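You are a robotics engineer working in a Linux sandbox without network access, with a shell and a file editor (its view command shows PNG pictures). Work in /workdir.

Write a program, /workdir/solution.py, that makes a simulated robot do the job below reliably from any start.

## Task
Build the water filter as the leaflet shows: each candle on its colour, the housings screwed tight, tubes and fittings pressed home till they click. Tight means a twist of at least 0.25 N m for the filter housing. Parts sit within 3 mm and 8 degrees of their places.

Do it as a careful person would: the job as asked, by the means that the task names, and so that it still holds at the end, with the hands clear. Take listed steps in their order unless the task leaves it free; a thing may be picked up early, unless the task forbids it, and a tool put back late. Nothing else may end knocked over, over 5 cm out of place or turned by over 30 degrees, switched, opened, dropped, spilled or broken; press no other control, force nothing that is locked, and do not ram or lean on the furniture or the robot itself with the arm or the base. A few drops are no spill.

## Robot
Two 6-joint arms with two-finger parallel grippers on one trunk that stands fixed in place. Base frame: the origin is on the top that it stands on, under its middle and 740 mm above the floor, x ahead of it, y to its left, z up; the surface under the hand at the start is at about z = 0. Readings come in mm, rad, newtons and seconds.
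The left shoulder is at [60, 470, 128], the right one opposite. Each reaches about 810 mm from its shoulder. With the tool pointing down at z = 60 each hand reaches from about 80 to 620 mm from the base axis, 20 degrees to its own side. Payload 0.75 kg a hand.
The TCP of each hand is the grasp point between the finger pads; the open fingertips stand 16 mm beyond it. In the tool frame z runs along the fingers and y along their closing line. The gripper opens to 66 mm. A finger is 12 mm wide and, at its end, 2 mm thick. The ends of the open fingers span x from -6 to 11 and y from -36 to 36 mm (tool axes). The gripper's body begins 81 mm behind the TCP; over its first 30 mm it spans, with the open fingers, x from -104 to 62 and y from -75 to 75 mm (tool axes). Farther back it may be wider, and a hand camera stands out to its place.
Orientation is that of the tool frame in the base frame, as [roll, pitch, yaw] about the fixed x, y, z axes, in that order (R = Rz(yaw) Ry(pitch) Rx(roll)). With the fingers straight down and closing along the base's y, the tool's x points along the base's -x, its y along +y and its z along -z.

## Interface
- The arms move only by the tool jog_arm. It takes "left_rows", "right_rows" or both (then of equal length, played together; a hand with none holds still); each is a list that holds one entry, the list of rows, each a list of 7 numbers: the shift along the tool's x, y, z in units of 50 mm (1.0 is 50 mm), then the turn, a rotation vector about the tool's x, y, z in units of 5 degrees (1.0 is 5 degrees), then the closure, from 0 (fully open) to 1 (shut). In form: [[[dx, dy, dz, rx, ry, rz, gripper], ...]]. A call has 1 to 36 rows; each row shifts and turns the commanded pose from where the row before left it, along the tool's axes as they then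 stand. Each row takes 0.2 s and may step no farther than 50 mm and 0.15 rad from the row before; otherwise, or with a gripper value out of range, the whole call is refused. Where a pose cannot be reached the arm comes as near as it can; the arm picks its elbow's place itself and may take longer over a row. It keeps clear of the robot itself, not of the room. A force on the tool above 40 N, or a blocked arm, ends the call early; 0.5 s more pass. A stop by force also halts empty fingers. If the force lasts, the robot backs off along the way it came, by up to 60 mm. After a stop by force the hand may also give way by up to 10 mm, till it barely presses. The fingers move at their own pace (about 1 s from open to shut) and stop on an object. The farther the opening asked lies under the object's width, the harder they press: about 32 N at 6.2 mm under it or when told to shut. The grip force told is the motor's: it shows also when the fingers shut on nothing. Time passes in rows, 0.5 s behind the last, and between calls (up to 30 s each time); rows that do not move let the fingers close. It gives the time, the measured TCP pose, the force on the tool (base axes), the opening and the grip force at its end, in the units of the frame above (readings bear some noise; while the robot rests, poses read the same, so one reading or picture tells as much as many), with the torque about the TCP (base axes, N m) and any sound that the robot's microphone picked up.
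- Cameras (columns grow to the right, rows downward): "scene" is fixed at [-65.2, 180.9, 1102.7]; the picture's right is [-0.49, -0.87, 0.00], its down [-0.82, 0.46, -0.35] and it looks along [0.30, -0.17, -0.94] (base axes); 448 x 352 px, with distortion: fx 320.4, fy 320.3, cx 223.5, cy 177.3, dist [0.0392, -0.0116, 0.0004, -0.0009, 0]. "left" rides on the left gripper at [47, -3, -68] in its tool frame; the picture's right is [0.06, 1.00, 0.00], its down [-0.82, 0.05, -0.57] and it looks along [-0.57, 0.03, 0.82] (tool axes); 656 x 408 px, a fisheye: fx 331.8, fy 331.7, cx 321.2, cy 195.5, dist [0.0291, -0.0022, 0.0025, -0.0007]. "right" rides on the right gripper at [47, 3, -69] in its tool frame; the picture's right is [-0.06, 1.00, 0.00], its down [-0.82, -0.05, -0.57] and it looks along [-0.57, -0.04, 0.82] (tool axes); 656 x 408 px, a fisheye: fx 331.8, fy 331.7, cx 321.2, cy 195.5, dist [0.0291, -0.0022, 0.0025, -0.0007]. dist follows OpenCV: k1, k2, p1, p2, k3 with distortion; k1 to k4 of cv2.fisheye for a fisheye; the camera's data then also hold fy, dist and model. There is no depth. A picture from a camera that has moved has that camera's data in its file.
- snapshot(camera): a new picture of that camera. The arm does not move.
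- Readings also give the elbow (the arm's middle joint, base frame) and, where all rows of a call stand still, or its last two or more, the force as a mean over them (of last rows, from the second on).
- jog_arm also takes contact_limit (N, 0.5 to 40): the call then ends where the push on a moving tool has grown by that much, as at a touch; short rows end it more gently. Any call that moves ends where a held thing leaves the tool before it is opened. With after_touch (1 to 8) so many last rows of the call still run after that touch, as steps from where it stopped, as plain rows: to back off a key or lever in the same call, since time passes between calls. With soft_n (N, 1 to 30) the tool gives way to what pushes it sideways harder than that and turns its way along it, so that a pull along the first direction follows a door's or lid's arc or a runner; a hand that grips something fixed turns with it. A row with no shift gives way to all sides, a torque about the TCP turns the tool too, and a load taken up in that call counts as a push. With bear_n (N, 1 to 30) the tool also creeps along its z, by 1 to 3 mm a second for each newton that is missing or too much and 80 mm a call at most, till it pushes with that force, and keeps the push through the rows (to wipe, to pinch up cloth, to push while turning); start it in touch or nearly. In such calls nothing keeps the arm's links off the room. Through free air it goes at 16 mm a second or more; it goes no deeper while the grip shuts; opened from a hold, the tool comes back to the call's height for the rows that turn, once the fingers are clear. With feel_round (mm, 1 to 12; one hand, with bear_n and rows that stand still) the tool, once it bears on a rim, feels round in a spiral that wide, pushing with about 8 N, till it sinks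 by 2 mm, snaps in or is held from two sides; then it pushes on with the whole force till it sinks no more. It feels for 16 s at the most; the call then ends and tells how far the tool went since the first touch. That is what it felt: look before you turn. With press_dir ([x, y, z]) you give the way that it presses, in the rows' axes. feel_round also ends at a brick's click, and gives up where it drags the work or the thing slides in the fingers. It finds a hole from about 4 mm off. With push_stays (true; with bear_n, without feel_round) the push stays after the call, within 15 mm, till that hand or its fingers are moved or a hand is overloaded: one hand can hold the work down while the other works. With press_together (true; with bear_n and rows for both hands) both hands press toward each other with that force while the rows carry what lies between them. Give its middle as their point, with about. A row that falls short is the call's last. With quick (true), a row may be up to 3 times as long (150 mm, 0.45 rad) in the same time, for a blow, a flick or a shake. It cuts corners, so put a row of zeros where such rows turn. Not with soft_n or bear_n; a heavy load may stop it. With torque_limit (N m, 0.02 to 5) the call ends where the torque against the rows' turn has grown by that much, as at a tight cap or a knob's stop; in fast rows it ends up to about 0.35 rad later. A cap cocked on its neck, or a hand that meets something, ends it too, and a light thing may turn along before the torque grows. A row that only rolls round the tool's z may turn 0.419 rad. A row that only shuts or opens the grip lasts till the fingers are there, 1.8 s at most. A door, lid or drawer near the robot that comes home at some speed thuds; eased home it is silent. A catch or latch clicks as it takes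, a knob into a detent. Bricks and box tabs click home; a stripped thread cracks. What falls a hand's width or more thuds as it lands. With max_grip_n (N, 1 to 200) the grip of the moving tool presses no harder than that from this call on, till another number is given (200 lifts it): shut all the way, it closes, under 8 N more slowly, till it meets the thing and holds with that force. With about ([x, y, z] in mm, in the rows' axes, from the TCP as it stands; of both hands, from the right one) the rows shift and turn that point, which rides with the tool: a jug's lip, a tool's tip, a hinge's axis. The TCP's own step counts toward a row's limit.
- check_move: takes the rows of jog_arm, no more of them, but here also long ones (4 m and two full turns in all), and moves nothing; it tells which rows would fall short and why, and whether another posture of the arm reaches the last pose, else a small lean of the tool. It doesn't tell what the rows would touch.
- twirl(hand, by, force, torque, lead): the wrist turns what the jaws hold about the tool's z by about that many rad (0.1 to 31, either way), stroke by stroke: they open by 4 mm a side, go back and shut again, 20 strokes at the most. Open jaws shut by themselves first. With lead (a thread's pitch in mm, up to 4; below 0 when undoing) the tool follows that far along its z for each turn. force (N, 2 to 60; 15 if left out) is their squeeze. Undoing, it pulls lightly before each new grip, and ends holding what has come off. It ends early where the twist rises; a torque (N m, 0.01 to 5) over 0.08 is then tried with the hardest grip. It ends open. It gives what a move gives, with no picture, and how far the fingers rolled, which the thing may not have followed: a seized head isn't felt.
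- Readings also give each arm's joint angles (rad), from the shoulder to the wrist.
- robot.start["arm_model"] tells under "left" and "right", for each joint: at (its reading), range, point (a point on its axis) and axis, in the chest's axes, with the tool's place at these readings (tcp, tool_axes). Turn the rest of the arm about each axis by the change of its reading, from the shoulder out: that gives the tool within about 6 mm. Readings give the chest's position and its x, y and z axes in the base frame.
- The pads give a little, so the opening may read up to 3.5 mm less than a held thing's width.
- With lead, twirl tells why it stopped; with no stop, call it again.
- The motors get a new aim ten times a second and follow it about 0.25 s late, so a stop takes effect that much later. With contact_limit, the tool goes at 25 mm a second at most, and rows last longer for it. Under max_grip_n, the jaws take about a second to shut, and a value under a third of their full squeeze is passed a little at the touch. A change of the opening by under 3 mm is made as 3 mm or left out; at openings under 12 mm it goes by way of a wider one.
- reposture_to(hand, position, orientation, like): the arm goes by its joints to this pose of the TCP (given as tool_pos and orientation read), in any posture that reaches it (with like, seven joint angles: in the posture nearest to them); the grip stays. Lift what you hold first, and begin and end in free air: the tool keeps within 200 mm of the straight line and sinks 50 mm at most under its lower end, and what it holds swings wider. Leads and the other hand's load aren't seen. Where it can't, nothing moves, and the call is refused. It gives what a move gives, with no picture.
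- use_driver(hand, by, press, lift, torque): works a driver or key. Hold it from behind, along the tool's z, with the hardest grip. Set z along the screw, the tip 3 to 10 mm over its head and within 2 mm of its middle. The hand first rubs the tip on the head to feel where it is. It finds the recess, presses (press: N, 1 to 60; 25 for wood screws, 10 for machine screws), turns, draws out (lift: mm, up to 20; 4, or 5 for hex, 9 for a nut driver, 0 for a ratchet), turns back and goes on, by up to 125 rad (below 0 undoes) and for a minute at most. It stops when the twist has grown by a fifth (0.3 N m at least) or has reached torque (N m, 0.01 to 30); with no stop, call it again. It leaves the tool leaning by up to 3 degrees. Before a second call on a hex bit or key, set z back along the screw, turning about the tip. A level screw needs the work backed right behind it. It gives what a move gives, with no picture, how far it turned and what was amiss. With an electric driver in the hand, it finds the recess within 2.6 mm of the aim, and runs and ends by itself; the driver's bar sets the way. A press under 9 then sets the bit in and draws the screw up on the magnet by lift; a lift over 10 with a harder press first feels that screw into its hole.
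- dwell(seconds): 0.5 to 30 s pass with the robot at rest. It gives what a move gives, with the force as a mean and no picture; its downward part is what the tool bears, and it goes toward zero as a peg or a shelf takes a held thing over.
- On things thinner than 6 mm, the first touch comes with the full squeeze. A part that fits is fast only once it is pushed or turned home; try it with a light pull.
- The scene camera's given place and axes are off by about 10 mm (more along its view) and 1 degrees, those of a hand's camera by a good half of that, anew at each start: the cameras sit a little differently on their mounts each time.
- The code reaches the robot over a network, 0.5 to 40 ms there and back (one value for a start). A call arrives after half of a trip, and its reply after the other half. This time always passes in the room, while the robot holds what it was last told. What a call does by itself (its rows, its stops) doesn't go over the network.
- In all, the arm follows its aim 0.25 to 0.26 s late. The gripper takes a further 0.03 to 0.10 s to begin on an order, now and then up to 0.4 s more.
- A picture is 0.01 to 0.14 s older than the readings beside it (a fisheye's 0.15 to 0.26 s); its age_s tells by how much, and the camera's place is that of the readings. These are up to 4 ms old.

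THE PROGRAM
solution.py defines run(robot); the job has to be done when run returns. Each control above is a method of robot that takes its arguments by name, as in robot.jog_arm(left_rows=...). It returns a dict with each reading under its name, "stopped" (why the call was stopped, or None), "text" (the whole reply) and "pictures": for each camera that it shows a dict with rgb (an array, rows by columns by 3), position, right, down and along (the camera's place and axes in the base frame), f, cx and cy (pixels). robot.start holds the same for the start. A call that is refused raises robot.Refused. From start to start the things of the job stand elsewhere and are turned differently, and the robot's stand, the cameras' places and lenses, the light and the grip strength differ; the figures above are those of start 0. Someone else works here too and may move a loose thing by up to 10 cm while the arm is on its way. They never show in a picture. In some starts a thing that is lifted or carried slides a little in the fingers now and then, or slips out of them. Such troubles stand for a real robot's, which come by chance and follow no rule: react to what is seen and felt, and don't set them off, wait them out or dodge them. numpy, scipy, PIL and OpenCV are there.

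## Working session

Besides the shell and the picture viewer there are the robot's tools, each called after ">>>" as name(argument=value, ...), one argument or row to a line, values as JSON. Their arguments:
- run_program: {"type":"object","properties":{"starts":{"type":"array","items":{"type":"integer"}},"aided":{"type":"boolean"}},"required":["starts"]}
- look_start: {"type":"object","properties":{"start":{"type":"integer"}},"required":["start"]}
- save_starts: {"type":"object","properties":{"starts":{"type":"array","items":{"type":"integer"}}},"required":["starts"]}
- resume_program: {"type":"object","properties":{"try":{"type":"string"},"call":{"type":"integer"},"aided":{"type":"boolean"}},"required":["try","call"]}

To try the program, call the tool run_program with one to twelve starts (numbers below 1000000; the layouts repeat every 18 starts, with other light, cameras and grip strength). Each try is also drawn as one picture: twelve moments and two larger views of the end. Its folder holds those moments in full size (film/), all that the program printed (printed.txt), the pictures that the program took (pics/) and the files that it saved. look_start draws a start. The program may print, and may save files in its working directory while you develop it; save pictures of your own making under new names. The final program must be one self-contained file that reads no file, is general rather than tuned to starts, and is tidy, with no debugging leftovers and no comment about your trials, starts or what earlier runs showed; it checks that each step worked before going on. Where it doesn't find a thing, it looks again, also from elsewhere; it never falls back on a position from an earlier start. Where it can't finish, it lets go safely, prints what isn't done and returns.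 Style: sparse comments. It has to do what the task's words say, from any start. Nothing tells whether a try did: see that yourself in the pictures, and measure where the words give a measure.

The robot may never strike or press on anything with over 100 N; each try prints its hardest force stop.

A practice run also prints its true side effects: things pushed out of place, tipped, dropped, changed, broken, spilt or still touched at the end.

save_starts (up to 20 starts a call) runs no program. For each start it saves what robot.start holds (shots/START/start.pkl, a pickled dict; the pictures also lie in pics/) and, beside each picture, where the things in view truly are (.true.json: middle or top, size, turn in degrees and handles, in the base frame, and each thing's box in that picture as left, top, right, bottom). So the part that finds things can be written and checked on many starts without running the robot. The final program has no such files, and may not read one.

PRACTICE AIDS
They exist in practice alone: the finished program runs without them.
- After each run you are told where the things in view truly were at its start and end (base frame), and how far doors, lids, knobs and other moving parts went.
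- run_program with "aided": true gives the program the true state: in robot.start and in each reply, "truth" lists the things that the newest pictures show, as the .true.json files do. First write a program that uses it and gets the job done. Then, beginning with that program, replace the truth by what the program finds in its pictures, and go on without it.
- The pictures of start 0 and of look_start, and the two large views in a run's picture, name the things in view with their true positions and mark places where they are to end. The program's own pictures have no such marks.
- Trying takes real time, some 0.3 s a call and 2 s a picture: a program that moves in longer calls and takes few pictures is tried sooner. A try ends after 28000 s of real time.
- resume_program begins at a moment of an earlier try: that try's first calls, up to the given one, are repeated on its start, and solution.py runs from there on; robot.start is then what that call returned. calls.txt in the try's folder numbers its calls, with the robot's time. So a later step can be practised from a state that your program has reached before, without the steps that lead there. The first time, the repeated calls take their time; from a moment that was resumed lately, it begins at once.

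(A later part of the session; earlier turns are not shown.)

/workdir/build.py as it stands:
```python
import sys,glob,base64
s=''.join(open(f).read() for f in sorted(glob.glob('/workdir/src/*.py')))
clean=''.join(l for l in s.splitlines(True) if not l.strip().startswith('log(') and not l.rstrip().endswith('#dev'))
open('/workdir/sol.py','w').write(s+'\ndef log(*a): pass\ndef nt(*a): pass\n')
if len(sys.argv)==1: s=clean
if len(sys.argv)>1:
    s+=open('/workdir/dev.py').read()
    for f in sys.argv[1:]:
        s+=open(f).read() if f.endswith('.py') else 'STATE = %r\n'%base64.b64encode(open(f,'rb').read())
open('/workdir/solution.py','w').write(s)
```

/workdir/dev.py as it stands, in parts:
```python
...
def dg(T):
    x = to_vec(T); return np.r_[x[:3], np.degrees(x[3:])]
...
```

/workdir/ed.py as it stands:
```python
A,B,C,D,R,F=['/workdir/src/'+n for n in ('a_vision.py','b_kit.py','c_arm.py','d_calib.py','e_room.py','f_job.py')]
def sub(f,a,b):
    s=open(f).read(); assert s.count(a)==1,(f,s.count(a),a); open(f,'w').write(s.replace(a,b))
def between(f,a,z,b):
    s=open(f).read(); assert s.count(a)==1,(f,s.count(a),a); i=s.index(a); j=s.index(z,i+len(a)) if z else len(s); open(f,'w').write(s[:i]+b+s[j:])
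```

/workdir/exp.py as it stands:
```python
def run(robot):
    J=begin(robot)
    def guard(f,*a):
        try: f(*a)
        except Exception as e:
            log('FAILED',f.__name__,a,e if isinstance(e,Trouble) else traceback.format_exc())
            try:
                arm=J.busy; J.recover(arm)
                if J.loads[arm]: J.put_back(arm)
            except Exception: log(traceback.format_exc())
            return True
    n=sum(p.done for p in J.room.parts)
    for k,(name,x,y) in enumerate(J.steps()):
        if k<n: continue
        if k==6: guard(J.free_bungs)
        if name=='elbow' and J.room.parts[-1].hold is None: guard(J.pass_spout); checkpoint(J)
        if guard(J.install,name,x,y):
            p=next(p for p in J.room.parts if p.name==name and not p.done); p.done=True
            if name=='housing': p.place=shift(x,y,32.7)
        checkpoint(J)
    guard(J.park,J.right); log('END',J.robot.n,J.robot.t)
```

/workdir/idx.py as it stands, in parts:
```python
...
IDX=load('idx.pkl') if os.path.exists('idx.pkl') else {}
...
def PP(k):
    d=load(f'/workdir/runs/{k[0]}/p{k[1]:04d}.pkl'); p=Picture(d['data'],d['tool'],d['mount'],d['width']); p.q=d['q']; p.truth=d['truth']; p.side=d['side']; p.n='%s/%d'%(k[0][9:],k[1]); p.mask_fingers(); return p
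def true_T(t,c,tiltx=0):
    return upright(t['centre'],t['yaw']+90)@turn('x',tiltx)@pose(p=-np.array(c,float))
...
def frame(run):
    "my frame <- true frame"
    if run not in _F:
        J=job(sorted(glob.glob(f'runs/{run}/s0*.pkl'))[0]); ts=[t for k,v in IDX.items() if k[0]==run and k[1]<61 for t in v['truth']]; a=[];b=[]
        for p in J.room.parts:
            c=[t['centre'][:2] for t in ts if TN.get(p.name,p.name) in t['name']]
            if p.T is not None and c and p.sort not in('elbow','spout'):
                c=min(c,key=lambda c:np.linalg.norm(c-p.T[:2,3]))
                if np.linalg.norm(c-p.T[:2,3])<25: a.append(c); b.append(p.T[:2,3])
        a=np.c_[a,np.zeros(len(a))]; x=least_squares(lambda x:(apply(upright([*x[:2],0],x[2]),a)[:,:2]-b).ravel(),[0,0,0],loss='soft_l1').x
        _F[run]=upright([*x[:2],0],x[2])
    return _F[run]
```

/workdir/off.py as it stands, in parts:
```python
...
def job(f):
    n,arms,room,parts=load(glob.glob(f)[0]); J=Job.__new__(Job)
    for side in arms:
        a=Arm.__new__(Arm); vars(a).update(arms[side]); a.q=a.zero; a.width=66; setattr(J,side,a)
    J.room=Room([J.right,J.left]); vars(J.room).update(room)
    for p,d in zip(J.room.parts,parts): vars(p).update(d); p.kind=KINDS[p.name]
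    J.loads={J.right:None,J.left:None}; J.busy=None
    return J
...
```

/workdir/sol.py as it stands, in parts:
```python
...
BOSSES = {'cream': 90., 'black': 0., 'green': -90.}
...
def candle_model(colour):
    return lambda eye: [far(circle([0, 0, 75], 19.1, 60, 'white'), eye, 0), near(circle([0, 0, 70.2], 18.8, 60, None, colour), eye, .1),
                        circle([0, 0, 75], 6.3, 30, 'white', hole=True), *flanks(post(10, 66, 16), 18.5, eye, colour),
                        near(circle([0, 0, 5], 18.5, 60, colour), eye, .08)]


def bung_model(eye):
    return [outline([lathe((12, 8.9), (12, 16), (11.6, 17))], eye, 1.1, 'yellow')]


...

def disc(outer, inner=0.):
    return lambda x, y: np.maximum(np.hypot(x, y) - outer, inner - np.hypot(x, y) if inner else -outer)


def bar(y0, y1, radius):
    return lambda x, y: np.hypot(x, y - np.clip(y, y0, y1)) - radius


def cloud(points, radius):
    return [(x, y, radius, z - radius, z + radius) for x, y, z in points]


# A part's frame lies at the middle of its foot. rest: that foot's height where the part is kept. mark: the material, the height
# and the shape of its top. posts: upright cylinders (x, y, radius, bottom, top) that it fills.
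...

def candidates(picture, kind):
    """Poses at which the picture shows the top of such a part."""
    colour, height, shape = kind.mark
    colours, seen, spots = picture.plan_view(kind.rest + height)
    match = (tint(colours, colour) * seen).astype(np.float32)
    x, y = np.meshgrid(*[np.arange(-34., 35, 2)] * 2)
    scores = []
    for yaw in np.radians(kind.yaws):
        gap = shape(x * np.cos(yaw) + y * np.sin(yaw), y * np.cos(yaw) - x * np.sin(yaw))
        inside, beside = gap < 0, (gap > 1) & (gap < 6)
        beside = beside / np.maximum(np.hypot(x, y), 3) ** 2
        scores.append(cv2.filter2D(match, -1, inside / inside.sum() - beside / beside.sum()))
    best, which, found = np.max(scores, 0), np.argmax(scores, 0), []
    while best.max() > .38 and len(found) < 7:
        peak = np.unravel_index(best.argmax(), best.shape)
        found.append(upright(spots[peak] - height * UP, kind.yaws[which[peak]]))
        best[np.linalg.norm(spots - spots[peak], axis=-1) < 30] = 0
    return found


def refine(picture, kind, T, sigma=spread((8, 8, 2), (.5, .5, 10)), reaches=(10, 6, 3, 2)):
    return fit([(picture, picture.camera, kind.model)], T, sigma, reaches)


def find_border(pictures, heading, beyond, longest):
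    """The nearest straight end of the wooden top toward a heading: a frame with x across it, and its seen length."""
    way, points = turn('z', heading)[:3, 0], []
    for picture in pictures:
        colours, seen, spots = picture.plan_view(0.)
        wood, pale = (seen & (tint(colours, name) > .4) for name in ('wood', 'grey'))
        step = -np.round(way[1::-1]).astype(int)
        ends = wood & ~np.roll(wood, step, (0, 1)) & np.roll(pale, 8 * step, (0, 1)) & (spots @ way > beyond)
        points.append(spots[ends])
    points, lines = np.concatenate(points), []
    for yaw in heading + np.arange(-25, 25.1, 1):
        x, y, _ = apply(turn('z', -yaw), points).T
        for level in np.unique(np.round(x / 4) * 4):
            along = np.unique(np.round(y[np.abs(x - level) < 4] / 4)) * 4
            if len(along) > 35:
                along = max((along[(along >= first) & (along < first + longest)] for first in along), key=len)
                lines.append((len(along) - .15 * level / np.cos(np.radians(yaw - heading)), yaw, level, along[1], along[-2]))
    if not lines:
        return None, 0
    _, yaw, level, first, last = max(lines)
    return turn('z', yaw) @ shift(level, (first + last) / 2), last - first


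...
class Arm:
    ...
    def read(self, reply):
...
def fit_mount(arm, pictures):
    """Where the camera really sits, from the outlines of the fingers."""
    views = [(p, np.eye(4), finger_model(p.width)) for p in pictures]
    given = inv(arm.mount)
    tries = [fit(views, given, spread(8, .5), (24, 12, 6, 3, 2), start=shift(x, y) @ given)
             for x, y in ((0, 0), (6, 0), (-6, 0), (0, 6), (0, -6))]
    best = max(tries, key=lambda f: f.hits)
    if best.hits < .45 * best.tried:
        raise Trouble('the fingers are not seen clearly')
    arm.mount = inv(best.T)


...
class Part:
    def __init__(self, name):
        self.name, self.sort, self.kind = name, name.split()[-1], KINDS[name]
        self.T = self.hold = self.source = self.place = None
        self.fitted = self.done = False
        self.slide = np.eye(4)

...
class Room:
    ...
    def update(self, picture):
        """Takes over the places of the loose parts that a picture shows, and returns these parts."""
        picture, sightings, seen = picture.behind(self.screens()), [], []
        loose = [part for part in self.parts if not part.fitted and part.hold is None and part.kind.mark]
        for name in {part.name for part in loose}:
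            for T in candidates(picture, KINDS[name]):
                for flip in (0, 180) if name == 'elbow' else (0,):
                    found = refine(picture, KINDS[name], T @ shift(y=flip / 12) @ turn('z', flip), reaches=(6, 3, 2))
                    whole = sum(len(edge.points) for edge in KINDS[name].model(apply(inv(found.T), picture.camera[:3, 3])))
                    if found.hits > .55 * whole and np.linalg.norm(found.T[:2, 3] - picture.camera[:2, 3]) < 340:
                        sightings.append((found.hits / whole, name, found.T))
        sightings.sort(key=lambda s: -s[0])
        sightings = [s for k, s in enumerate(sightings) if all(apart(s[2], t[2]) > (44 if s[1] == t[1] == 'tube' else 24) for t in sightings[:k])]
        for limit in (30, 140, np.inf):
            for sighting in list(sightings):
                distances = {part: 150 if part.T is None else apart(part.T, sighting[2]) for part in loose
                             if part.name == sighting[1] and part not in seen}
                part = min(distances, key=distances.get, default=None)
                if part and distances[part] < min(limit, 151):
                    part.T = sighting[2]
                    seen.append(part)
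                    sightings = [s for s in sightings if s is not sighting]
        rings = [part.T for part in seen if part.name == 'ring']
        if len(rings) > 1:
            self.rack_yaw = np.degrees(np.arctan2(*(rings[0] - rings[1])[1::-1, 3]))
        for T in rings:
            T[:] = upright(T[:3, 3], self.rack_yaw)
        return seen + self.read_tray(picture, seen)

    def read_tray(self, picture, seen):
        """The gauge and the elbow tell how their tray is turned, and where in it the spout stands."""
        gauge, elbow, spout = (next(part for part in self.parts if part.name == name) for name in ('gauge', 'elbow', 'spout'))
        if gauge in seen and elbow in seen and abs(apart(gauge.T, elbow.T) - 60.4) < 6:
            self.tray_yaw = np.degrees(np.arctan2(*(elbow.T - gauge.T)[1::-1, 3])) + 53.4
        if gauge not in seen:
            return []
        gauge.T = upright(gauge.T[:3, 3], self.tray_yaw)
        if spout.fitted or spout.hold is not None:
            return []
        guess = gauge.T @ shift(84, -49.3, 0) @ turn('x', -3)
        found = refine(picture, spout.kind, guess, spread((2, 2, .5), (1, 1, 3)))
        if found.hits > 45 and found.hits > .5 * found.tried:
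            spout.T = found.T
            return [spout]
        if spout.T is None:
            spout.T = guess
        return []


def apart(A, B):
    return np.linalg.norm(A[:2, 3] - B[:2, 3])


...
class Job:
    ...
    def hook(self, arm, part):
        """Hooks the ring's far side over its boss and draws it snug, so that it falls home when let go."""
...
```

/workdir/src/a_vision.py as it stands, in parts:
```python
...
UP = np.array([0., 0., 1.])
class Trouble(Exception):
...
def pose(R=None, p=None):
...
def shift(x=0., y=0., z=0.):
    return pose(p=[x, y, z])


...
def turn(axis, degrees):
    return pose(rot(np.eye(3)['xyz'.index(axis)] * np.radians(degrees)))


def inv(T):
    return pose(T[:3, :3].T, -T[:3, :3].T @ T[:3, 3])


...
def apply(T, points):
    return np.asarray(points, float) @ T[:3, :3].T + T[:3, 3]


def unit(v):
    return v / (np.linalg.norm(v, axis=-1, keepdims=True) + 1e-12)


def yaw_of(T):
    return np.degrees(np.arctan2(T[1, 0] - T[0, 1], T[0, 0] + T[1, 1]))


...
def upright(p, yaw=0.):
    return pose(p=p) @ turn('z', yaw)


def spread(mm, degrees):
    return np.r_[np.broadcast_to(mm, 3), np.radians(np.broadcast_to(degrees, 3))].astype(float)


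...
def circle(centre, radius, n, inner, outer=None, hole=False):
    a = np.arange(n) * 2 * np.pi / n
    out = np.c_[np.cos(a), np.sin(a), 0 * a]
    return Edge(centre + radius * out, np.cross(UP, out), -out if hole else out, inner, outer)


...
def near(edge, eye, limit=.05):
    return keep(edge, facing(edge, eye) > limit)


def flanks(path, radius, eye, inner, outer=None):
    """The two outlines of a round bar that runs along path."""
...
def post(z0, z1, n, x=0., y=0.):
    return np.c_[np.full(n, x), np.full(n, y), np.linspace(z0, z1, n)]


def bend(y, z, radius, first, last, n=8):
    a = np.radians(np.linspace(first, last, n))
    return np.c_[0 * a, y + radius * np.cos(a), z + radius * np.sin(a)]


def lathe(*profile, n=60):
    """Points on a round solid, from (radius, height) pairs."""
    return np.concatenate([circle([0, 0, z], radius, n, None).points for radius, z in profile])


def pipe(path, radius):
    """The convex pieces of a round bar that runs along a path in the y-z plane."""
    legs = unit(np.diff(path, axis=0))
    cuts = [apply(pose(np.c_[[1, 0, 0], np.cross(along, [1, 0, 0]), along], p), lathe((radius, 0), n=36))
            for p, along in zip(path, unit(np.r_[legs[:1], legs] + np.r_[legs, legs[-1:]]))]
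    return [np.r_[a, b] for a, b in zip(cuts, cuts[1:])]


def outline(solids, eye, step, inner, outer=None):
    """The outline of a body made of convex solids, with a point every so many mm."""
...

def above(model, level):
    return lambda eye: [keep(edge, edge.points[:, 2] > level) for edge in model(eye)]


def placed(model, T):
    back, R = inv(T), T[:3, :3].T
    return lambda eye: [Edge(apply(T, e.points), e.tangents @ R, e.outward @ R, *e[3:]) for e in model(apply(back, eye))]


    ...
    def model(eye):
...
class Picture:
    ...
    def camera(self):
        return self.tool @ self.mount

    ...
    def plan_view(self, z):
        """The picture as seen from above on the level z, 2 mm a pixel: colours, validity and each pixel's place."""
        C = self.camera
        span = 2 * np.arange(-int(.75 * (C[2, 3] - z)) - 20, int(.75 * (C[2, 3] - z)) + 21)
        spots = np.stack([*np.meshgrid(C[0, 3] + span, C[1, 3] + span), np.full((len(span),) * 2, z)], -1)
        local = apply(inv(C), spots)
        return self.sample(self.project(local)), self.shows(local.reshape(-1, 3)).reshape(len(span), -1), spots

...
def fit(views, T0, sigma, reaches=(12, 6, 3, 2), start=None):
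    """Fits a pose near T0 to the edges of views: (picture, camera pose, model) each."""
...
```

View /workdir/v/a.png

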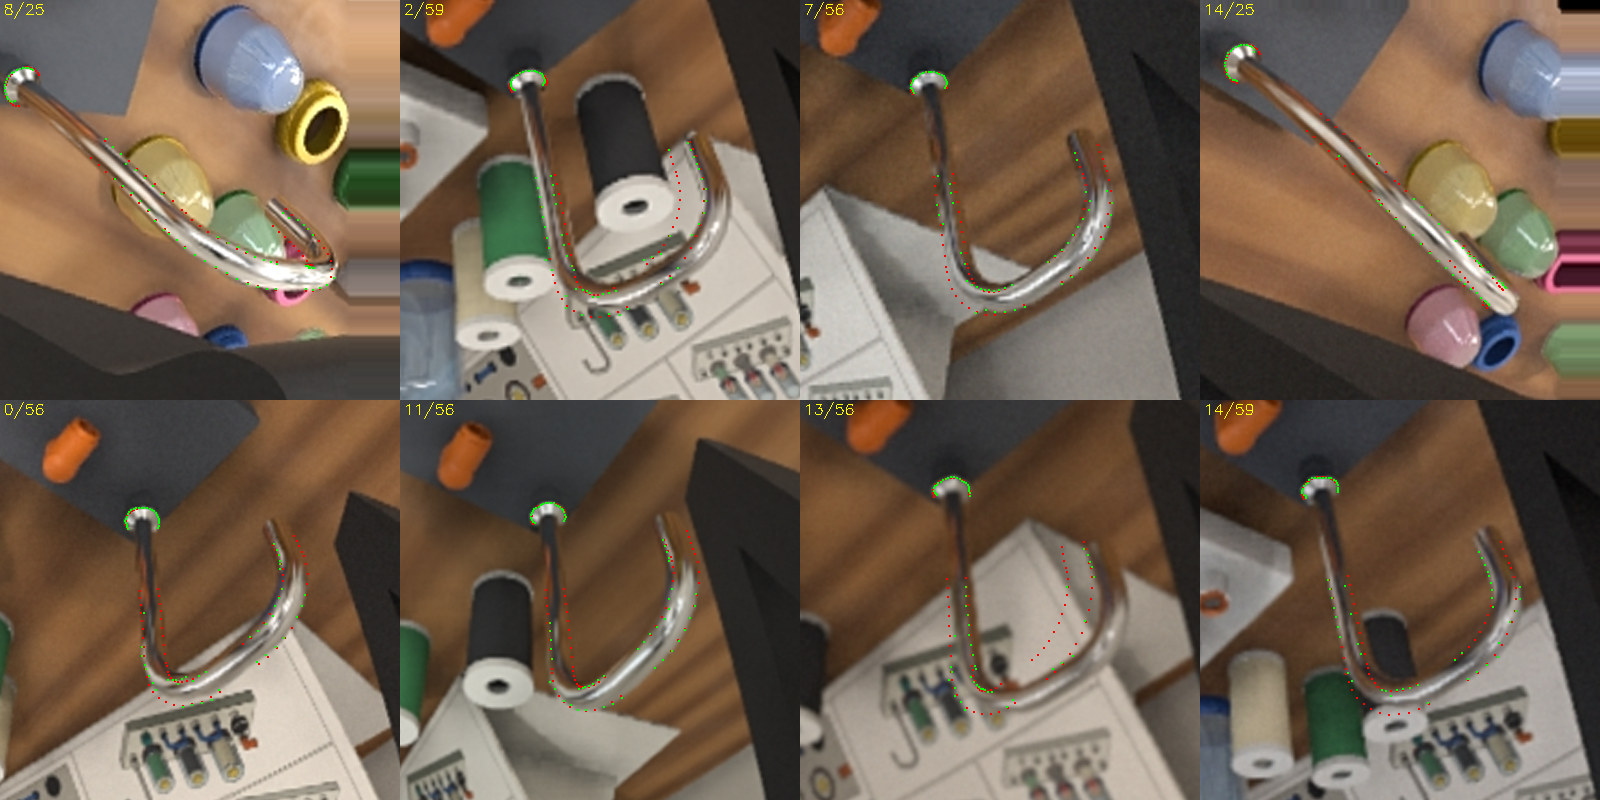

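```bash
cd /workdir && cat > e1.py <<'E'
from ed import *
# ---- vision
between(A,"def above(model, level):","def placed(model, T):",'''def body(colour, step, *solids):
    return lambda eye: [outline(solids, eye, step, colour)]


''')
s=open(A).read()+'''

def best_fit(views, T0, sigma, reaches, nudges, enough=.7):
    """The same, begun again from nudged poses for as long as too few of the edges are found."""
    best = fit(views, T0, sigma, reaches)
    for nudge in nudges:
        if best.hits > enough * best.tried:
            break
        found = fit(views, T0 @ nudge, sigma, reaches)
        if found.hits > 1.1 * best.hits + 2:
            best = found
    return best


def around(distance, n=6):
    return [pose(p=p) for p in circle([0, 0, 0], distance, n, None).points]
'''
open(A,'w').write(s)
# ---- kit
between(B,"def bung_model(eye):","def disc(outer",'''DOME = lathe((27.2, 14), (27.2, 88), (26, 92), (12, 100))
BUNG_CAP = lathe((12, 8.9), (12, 16), (11.6, 17))
KNOB = np.r_[lathe((14, 1), (14, 15.5), n=10), lathe((11, 19))]
BARREL = shift(z=33.3) @ turn('x', -90)
ELBOW = [lathe((8.1, 21.5), (8.3, 33), (8, 35.2), (7.2, 37.2), (5.9, 38.9), (4.2, 40.2), (2.1, 41)),
         apply(BARREL, lathe((8, 0), (8, 18.2), (7, 22.4)))]
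HOOK = np.r_[bend(26, 135, 26, 180, 90, 12), bend(38.5, 135, 26, 90, 0, 12), post(132, 125, 3, y=64.5)]


def tube_path(foot):
    return np.r_[[[0, 25, foot]], bend(14.6, 38.4, 10.4, 0, 90, 5), bend(-14.6, 38.4, 10.4, 90, 180, 5), [[0, -25, foot]]]


def housing_model(eye):
    return [near(circle([0, 0, 0], 28.2, 90, 'blue'), eye, .02), outline([DOME], eye, 2, None)]


def gauge_model(eye):
    return [circle([0, 0, 42], 18.3, 90, 'white', 'dark'), near(circle([0, 0, 26.7], 20, 60, None), eye, .05)]


def mouth_model(eye):
    return [circle([0, 0, 22.4], 4.7, 24, None, hole=True)] if unit(eye - 22.4 * UP)[2] > .3 else []


def elbow_model(eye):
    return [outline(ELBOW, eye, .9, 'amber'), *placed(mouth_model, BARREL)(eye)]


def shoulder_model(eye):
    """The spout is a mirror: only what faces upward stands out, which is the shoulder of its collar and its hook."""
    return [near(circle([0, 0, 35], 8.5, 60, 'grey'), eye, -.3)]


def spout_model(eye):
    return shoulder_model(eye) + flanks(HOOK, 4, eye, None)


''')
between(B,"# A part's frame lies","def candidates",'''# A part's frame lies at the middle of its foot. model: its edges as it stands; whole: those with its stem free. rest: its pose
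# where it is kept. mark: the material, the height and the shape of its top; yaws: the turns of that shape that differ; nudges:
# other poses that show much the same top. posts: upright cylinders (x, y, radius, bottom, top) that it fills.
Kind = namedtuple('Kind', 'count model rest mark posts yaws nudges whole', defaults=([0], [], None))
KINDS = {
    'ring': Kind(3, ring_model, shift(z=16), ('red', 2, disc(28.5, 23.8)), [(0, 0, 28, 0, 4)]),
    **{colour + ' candle': Kind(1, candle_model(colour), shift(), ('white', 75, disc(18.5, 5.9)), [(0, 0, 18.5, 0, 75)]) for colour in BOSSES},
    'bung': Kind(3, body('yellow', 1.1, BUNG_CAP), shift(z=5), ('yellow', 14, disc(12.5)), [(0, 0, 12, 0, 17)]),
    'housing': Kind(3, housing_model, shift(), ('glass', 88, disc(27)), [(0, 0, 28, 0, 100)]),
    'tube': Kind(2, body('blue', 1.3, *pipe(tube_path(17.5), 4.75)), shift(z=5), ('blue', 49, bar(-24, 24, 5)),
                 [(0, y, 5, 0 if abs(y) > 20 else 44, 53) for y in np.linspace(-25, 25, 7)], range(-90, 90, 15),
                 [shift(y=8), shift(y=-8)], body('blue', 1., *pipe(tube_path(0), 4.75))),
    'gauge': Kind(1, gauge_model, shift(z=5), ('white', 42, disc(18.3)), [(0, 0, 20, 0, 42)]),
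    'elbow': Kind(1, elbow_model, shift(z=4.5) @ turn('x', -4), ('orange', 33, bar(0, 15, 8)), [(0, 0, 8, 0, 41), (0, 15, 8, 25, 41)],
                  range(-180, 180, 30), [shift(y=7) @ turn('z', yaw) @ shift(y=-7) for yaw in (180, 35, -35, 145, -145, 70, -70, 110, -110)]),
    'knob': Kind(1, body('teal', 1., KNOB), shift(), ('teal', 12, disc(14)), [(0, 0, 13.5, 0, 19)], [0], [turn('z', 12), turn('z', 24)]),
    'spout': Kind(1, shoulder_model, shift(z=4) @ turn('x', -2), None,
                  [(0, 0, 8.5, 0, 35), (0, 0, 5, 35, 135), *cloud(HOOK[::2], 5.5)]),
}


''')
sub(B,"picture.plan_view(kind.rest + height)","picture.plan_view(kind.rest[2, 3] + height)")
sub(B,"found.append(upright(spots[peak] - height * UP, kind.yaws[which[peak]]))","found.append(upright(spots[peak], kind.yaws[which[peak]]) @ pose(kind.rest[:3, :3]) @ shift(z=-height))")
between(B,"def refine(","def find_border",'''def refine(picture, model, T, sigma, reaches=(10, 6, 3, 2), nudges=(), enough=.7):
    return best_fit([(picture, picture.camera, model)], T, sigma, reaches, nudges, enough)


''')
between(D,"    tries = [fit(views","    if best.hits < .45","    best = max((fit(views, given, spread(8, .5), (24, 12, 6, 3, 2), start=nudge @ given) for nudge in [np.eye(4), *around(6, 4)]),\n               key=lambda found: found.hits)\n")
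# ---- room
between(R,"                for flip in (0, 180)","        sightings.sort",'''                found = refine(picture, kind.model, T, spread((8, 8, 2), (.5, .5, 10)), (6, 3, 2), kind.nudges, .8)
                whole = sum(len(edge.points) for edge in kind.model(apply(inv(found.T), picture.camera[:3, 3])))
                if found.hits > .55 * whole and apart(found.T, picture.camera) < 340:
                    sightings.append((found.hits / whole, name, found.T))
''')
sub(R,"""        for name in {part.name for part in loose}:
            for T in candidates(picture, KINDS[name]):""","""        for name, kind in {part.name: part.kind for part in loose}.items():
            for T in candidates(picture, kind):""")
sub(R,"        return seen + self.read_tray(picture, seen)\n","        self.read_tray(seen)\n        return seen\n")
between(R,"    def read_tray(self","def apart",'''    def read_tray(self, seen):
        """The gauge and the elbow tell how their tray is turned, and where in it the spout stands."""
        gauge, elbow, spout = (next(part for part in self.parts if part.name == name) for name in ('gauge', 'elbow', 'spout'))
        if gauge in seen and elbow in seen and abs(apart(gauge.T, elbow.T) - 60.4) < 6:
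            self.tray_yaw = np.degrees(np.arctan2(*(elbow.T - gauge.T)[1::-1, 3])) + 53.4
        elif elbow in seen and abs(yaw_of(turn('z', -self.tray_yaw) @ elbow.T)) > 7:
            self.tray_yaw = yaw_of(elbow.T)
        if gauge in seen:
            gauge.T = upright(gauge.T[:3, 3], self.tray_yaw)
        for part, offset in ((elbow, (48, -.8)), (gauge, (84, -49.3))):
            if part in seen and not spout.moved:
                spout.T = upright(part.T[:3, 3] * [1, 1, 0], self.tray_yaw) @ shift(*offset) @ spout.kind.rest


''')
sub(R,"self.fitted = self.done = False","self.moved = self.fitted = self.done = False")
E
PYTHONPATH=. python3 e1.py; python3 build.py exp.py; cat > det.py <<'E'
from idx import *
import sys,time
from multiprocessing import Pool
C={'tube':(0,0,27.2),'elbow':(0,7,20.5),'gauge':(0,0,21),'knob':(0,0,9.5),'spout':(0,30.5,83)}
def one(run):
    J=job(sorted(glob.glob(f'runs/{run}/s0*.pkl'))[0]); R=J.room; out=[]; Fm=frame(run)
    tr={}
    for k in sorted(k for k in IDX if k[0]==run and k[1]<70):
        for t in IDX[k]['truth']: tr[t['name'],round(t['centre'][0]/20)]=t
    ks=[k for k in sorted(IDX) if k[0]==run and 22<k[1]<61]; ks=ks[:5]+ks[-2:]
    for p in R.parts:
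        if p.sort in C: p.T=None
        else: p.hold=1
    for k in ks:
        t0=time.time(); seen=R.update(PP(k))
        for p in seen+([R.parts[-1]] if any(p.name in('gauge','elbow') for p in seen) else []):
            c=[dg(inv(Fm@true_T(t,C[p.sort],-t['tilt']) if p.sort!='spout' else Fm@true_T({**t,'yaw':t['yaw']+180},C[p.sort],-t['tilt']))@p.T) for t in tr.values() if p.sort in t['name']]
            e=min(c,key=lambda e:np.hypot(*e[:2])) if c else None
            out.append('%d:%s%s'%(k[1],p.sort[:2],'' if e is None else '(%.0f,%.0f,%.0f)'%(e[0],e[1],e[5])))
    return run[9:]+' '+' '.join(out)
for l in Pool(2).map(one,sorted({k[0] for k in IDX if k[0].startswith(sys.argv[1])})): print(l.replace('-0,','0,'))
E
time python3 det.py 02
```

```text
0 25:el(1,3,1) 25:ga(2,-1,1) 25:tu(1,-2,-0) 25:sp 31:kn 34:kn 56:ga(1,0,-2) 56:el(0,-1,1) 56:tu(0,1,-0) 56:sp 59:tu(-2,0,-1) 59:el(1,0,1) 59:tu(-1,-1,-0) 59:sp
1 28:kn 31:kn 34:kn 56:el(0,-5,-1) 56:tu(-1,-5,0) 56:sp 59:tu(-1,-2,1) 59:el(0,2,7) 59:ga(0,-2,2) 59:tu(0,-1,1) 59:sp
10 25:tu(-2,-1,-1) 28:kn(1,-1,17) 31:kn(1,-1,19) 56:tu(-2,1,0) 56:ga(-2,1,-0) 56:el(-1,0,2) 56:tu(-2,1,-0) 56:sp(-4,0,-0) 59:tu(-4,1,0)
11 25:tu(-1,-1,-0) 25:el(0,3,2) 25:ga(0,-1,1) 25:sp 31:kn 56:ga(-1,-3,-1) 56:el(0,-3,1) 56:tu(-1,0,0) 56:tu(-1,0,-0) 56:sp 59:tu(-3,1,0) 59:tu(-3,1,0)
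13 25:tu(-1,-2,0) 31:kn 56:tu(0,0,1) 56:ga(1,-2,-1) 56:el(1,-3,1) 56:tu(0,-2,1) 56:sp 59:tu(-3,0,0) 59:tu(-2,0,-0)
14 28:kn 34:kn 37:kn 56:el(0,-2,-1) 56:ga(0,-2,-1) 56:tu(1,0,0) 56:sp(-3,-3,-1) 59:tu(0,2,1) 59:ga(0,0,2) 59:el(-1,5,4) 59:tu(-1,0,0) 59:sp(-1,2,2)
2 28:kn 34:kn 56:el(-1,0,-0) 56:tu(0,4,-0) 56:ga(-1,1,-1) 56:tu(-1,2,0) 56:sp 59:tu(-1,0,0) 59:ga(-1,-2,1) 59:tu(-1,0,0) 59:el(-2,3,5) 59:sp
4 25:el(-1,-2,-1) 25:tu(-1,-3,0) 25:ga(-1,-3,-1) 25:sp(-4,-4,-1) 28:kn 31:kn 34:kn 56:ga(-1,0,-1) 56:el(0,0,2) 56:tu(0,1,0) 56:tu(0,2,0) 56:sp(-4,-2,-1) 59:tu(-1,1,0) 59:tu(-1,0,0)
6 31:kn 34:kn 56:tu(1,0,-0) 56:el(-1,2,-5) 56:ga(-1,-2,2) 56:tu(0,-2,1) 56:sp 59:ga(-1,0,2) 59:tu(-1,1,-1) 59:el(-1,5,3) 59:tu(0,1,-0) 59:sp
7 25:tu(1,-2,-0) 25:tu(2,-1,0) 25:el(-1,-2,-1) 25:sp(-2,-3,0) 31:kn(0,-1,-15) 56:tu(-1,2,-0) 56:tu(-1,2,-0) 56:el(-2,6,3) 56:ga(-1,1,2) 56:sp(-1,3,2) 59:tu(-1,0,-0) 59:tu(-1,0,-1)
8 28:kn 31:kn 34:kn 56:tu(0,1,-0) 56:tu(1,1,-0) 56:ga(-1,-1,-3) 56:el(-2,-2,-5) 56:sp 59:ga(-1,0,1) 59:tu(-1,2,-0) 59:el(-1,4,3) 59:sp
9 25:el(1,5,1) 25:tu(1,-1,-0) 25:ga(1,1,1) 25:sp(0,3,1) 31:kn 34:kn 56:ga(0,0,-1) 56:tu(0,2,-0) 56:el(1,-1,2) 56:sp(-3,-1,-1) 59:tu(-1,0,-1) 59:tu(-2,0,-1)
21 25:el(1,-1,0) 25:ga(0,-1,-1) 25:sp 28:kn 34:kn 56:ga(-1,0,-2) 56:el(-1,-2,0) 56:tu(-1,1,0) 56:tu(-1,1,-0) 56:sp 59:ga(-1,-2,1) 59:tu(-2,0,0) 59:tu(-1,0,0) 59:el(-1,2,5) 59:sp
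23 25:tu(1,-3,-1) 25:tu(2,-2,-1) 31:kn 34:kn 56:tu(0,1,-1) 56:tu(0,1,-1) 56:ga(0,1,1) 56:el(0,3,4) 56:sp 59:tu(-2,0,-1) 59:ga(-1,0,1) 59:sp
24 28:kn 31:kn 34:kn 56:tu(0,0,-0) 56:el(-1,-3,-3) 56:ga(-1,-2,-2) 56:tu(0,-1,1) 56:sp(-4,-3,-2) 59:ga(-1,-1,1) 59:tu(-1,1,0) 59:tu(-1,0,-1) 59:el(-2,4,2) 59:sp(-2,2,1)
26 28:kn 31:kn 34:kn 56:tu(0,-1,0) 56:el(-2,-3,-3) 56:tu(1,-1,0) 56:ga(-1,-2,-2) 56:sp 59:ga(-1,-1,1) 59:tu(-1,1,-0) 59:el(0,3,3) 59:sp
27 25:el(1,-1,-0) 25:tu(2,0,-0) 25:ga(2,-1,-2) 25:sp(-2,-3,-2) 31:kn(-1,0,-15) 34:kn(-2,0,5) 56:ga(0,1,-2) 56:el(1,-1,1) 56:tu(0,2,-0) 56:sp(-3,-1,-2) 59:tu(-1,1,-0) 59:tu(-2,0,-1)
28 25:tu(-1,0,-1) 28:kn(1,0,17) 31:kn(2,-1,16) 56:tu(-2,-1,0) 56:ga(-3,0,-0) 56:tu(-3,0,0) 56:el(-2,-1,4) 56:sp(-5,-1,-0) 59:tu(-5,1,-0)
real	0m40.603s
user	0m56.097s
sys	0m2.152s
```

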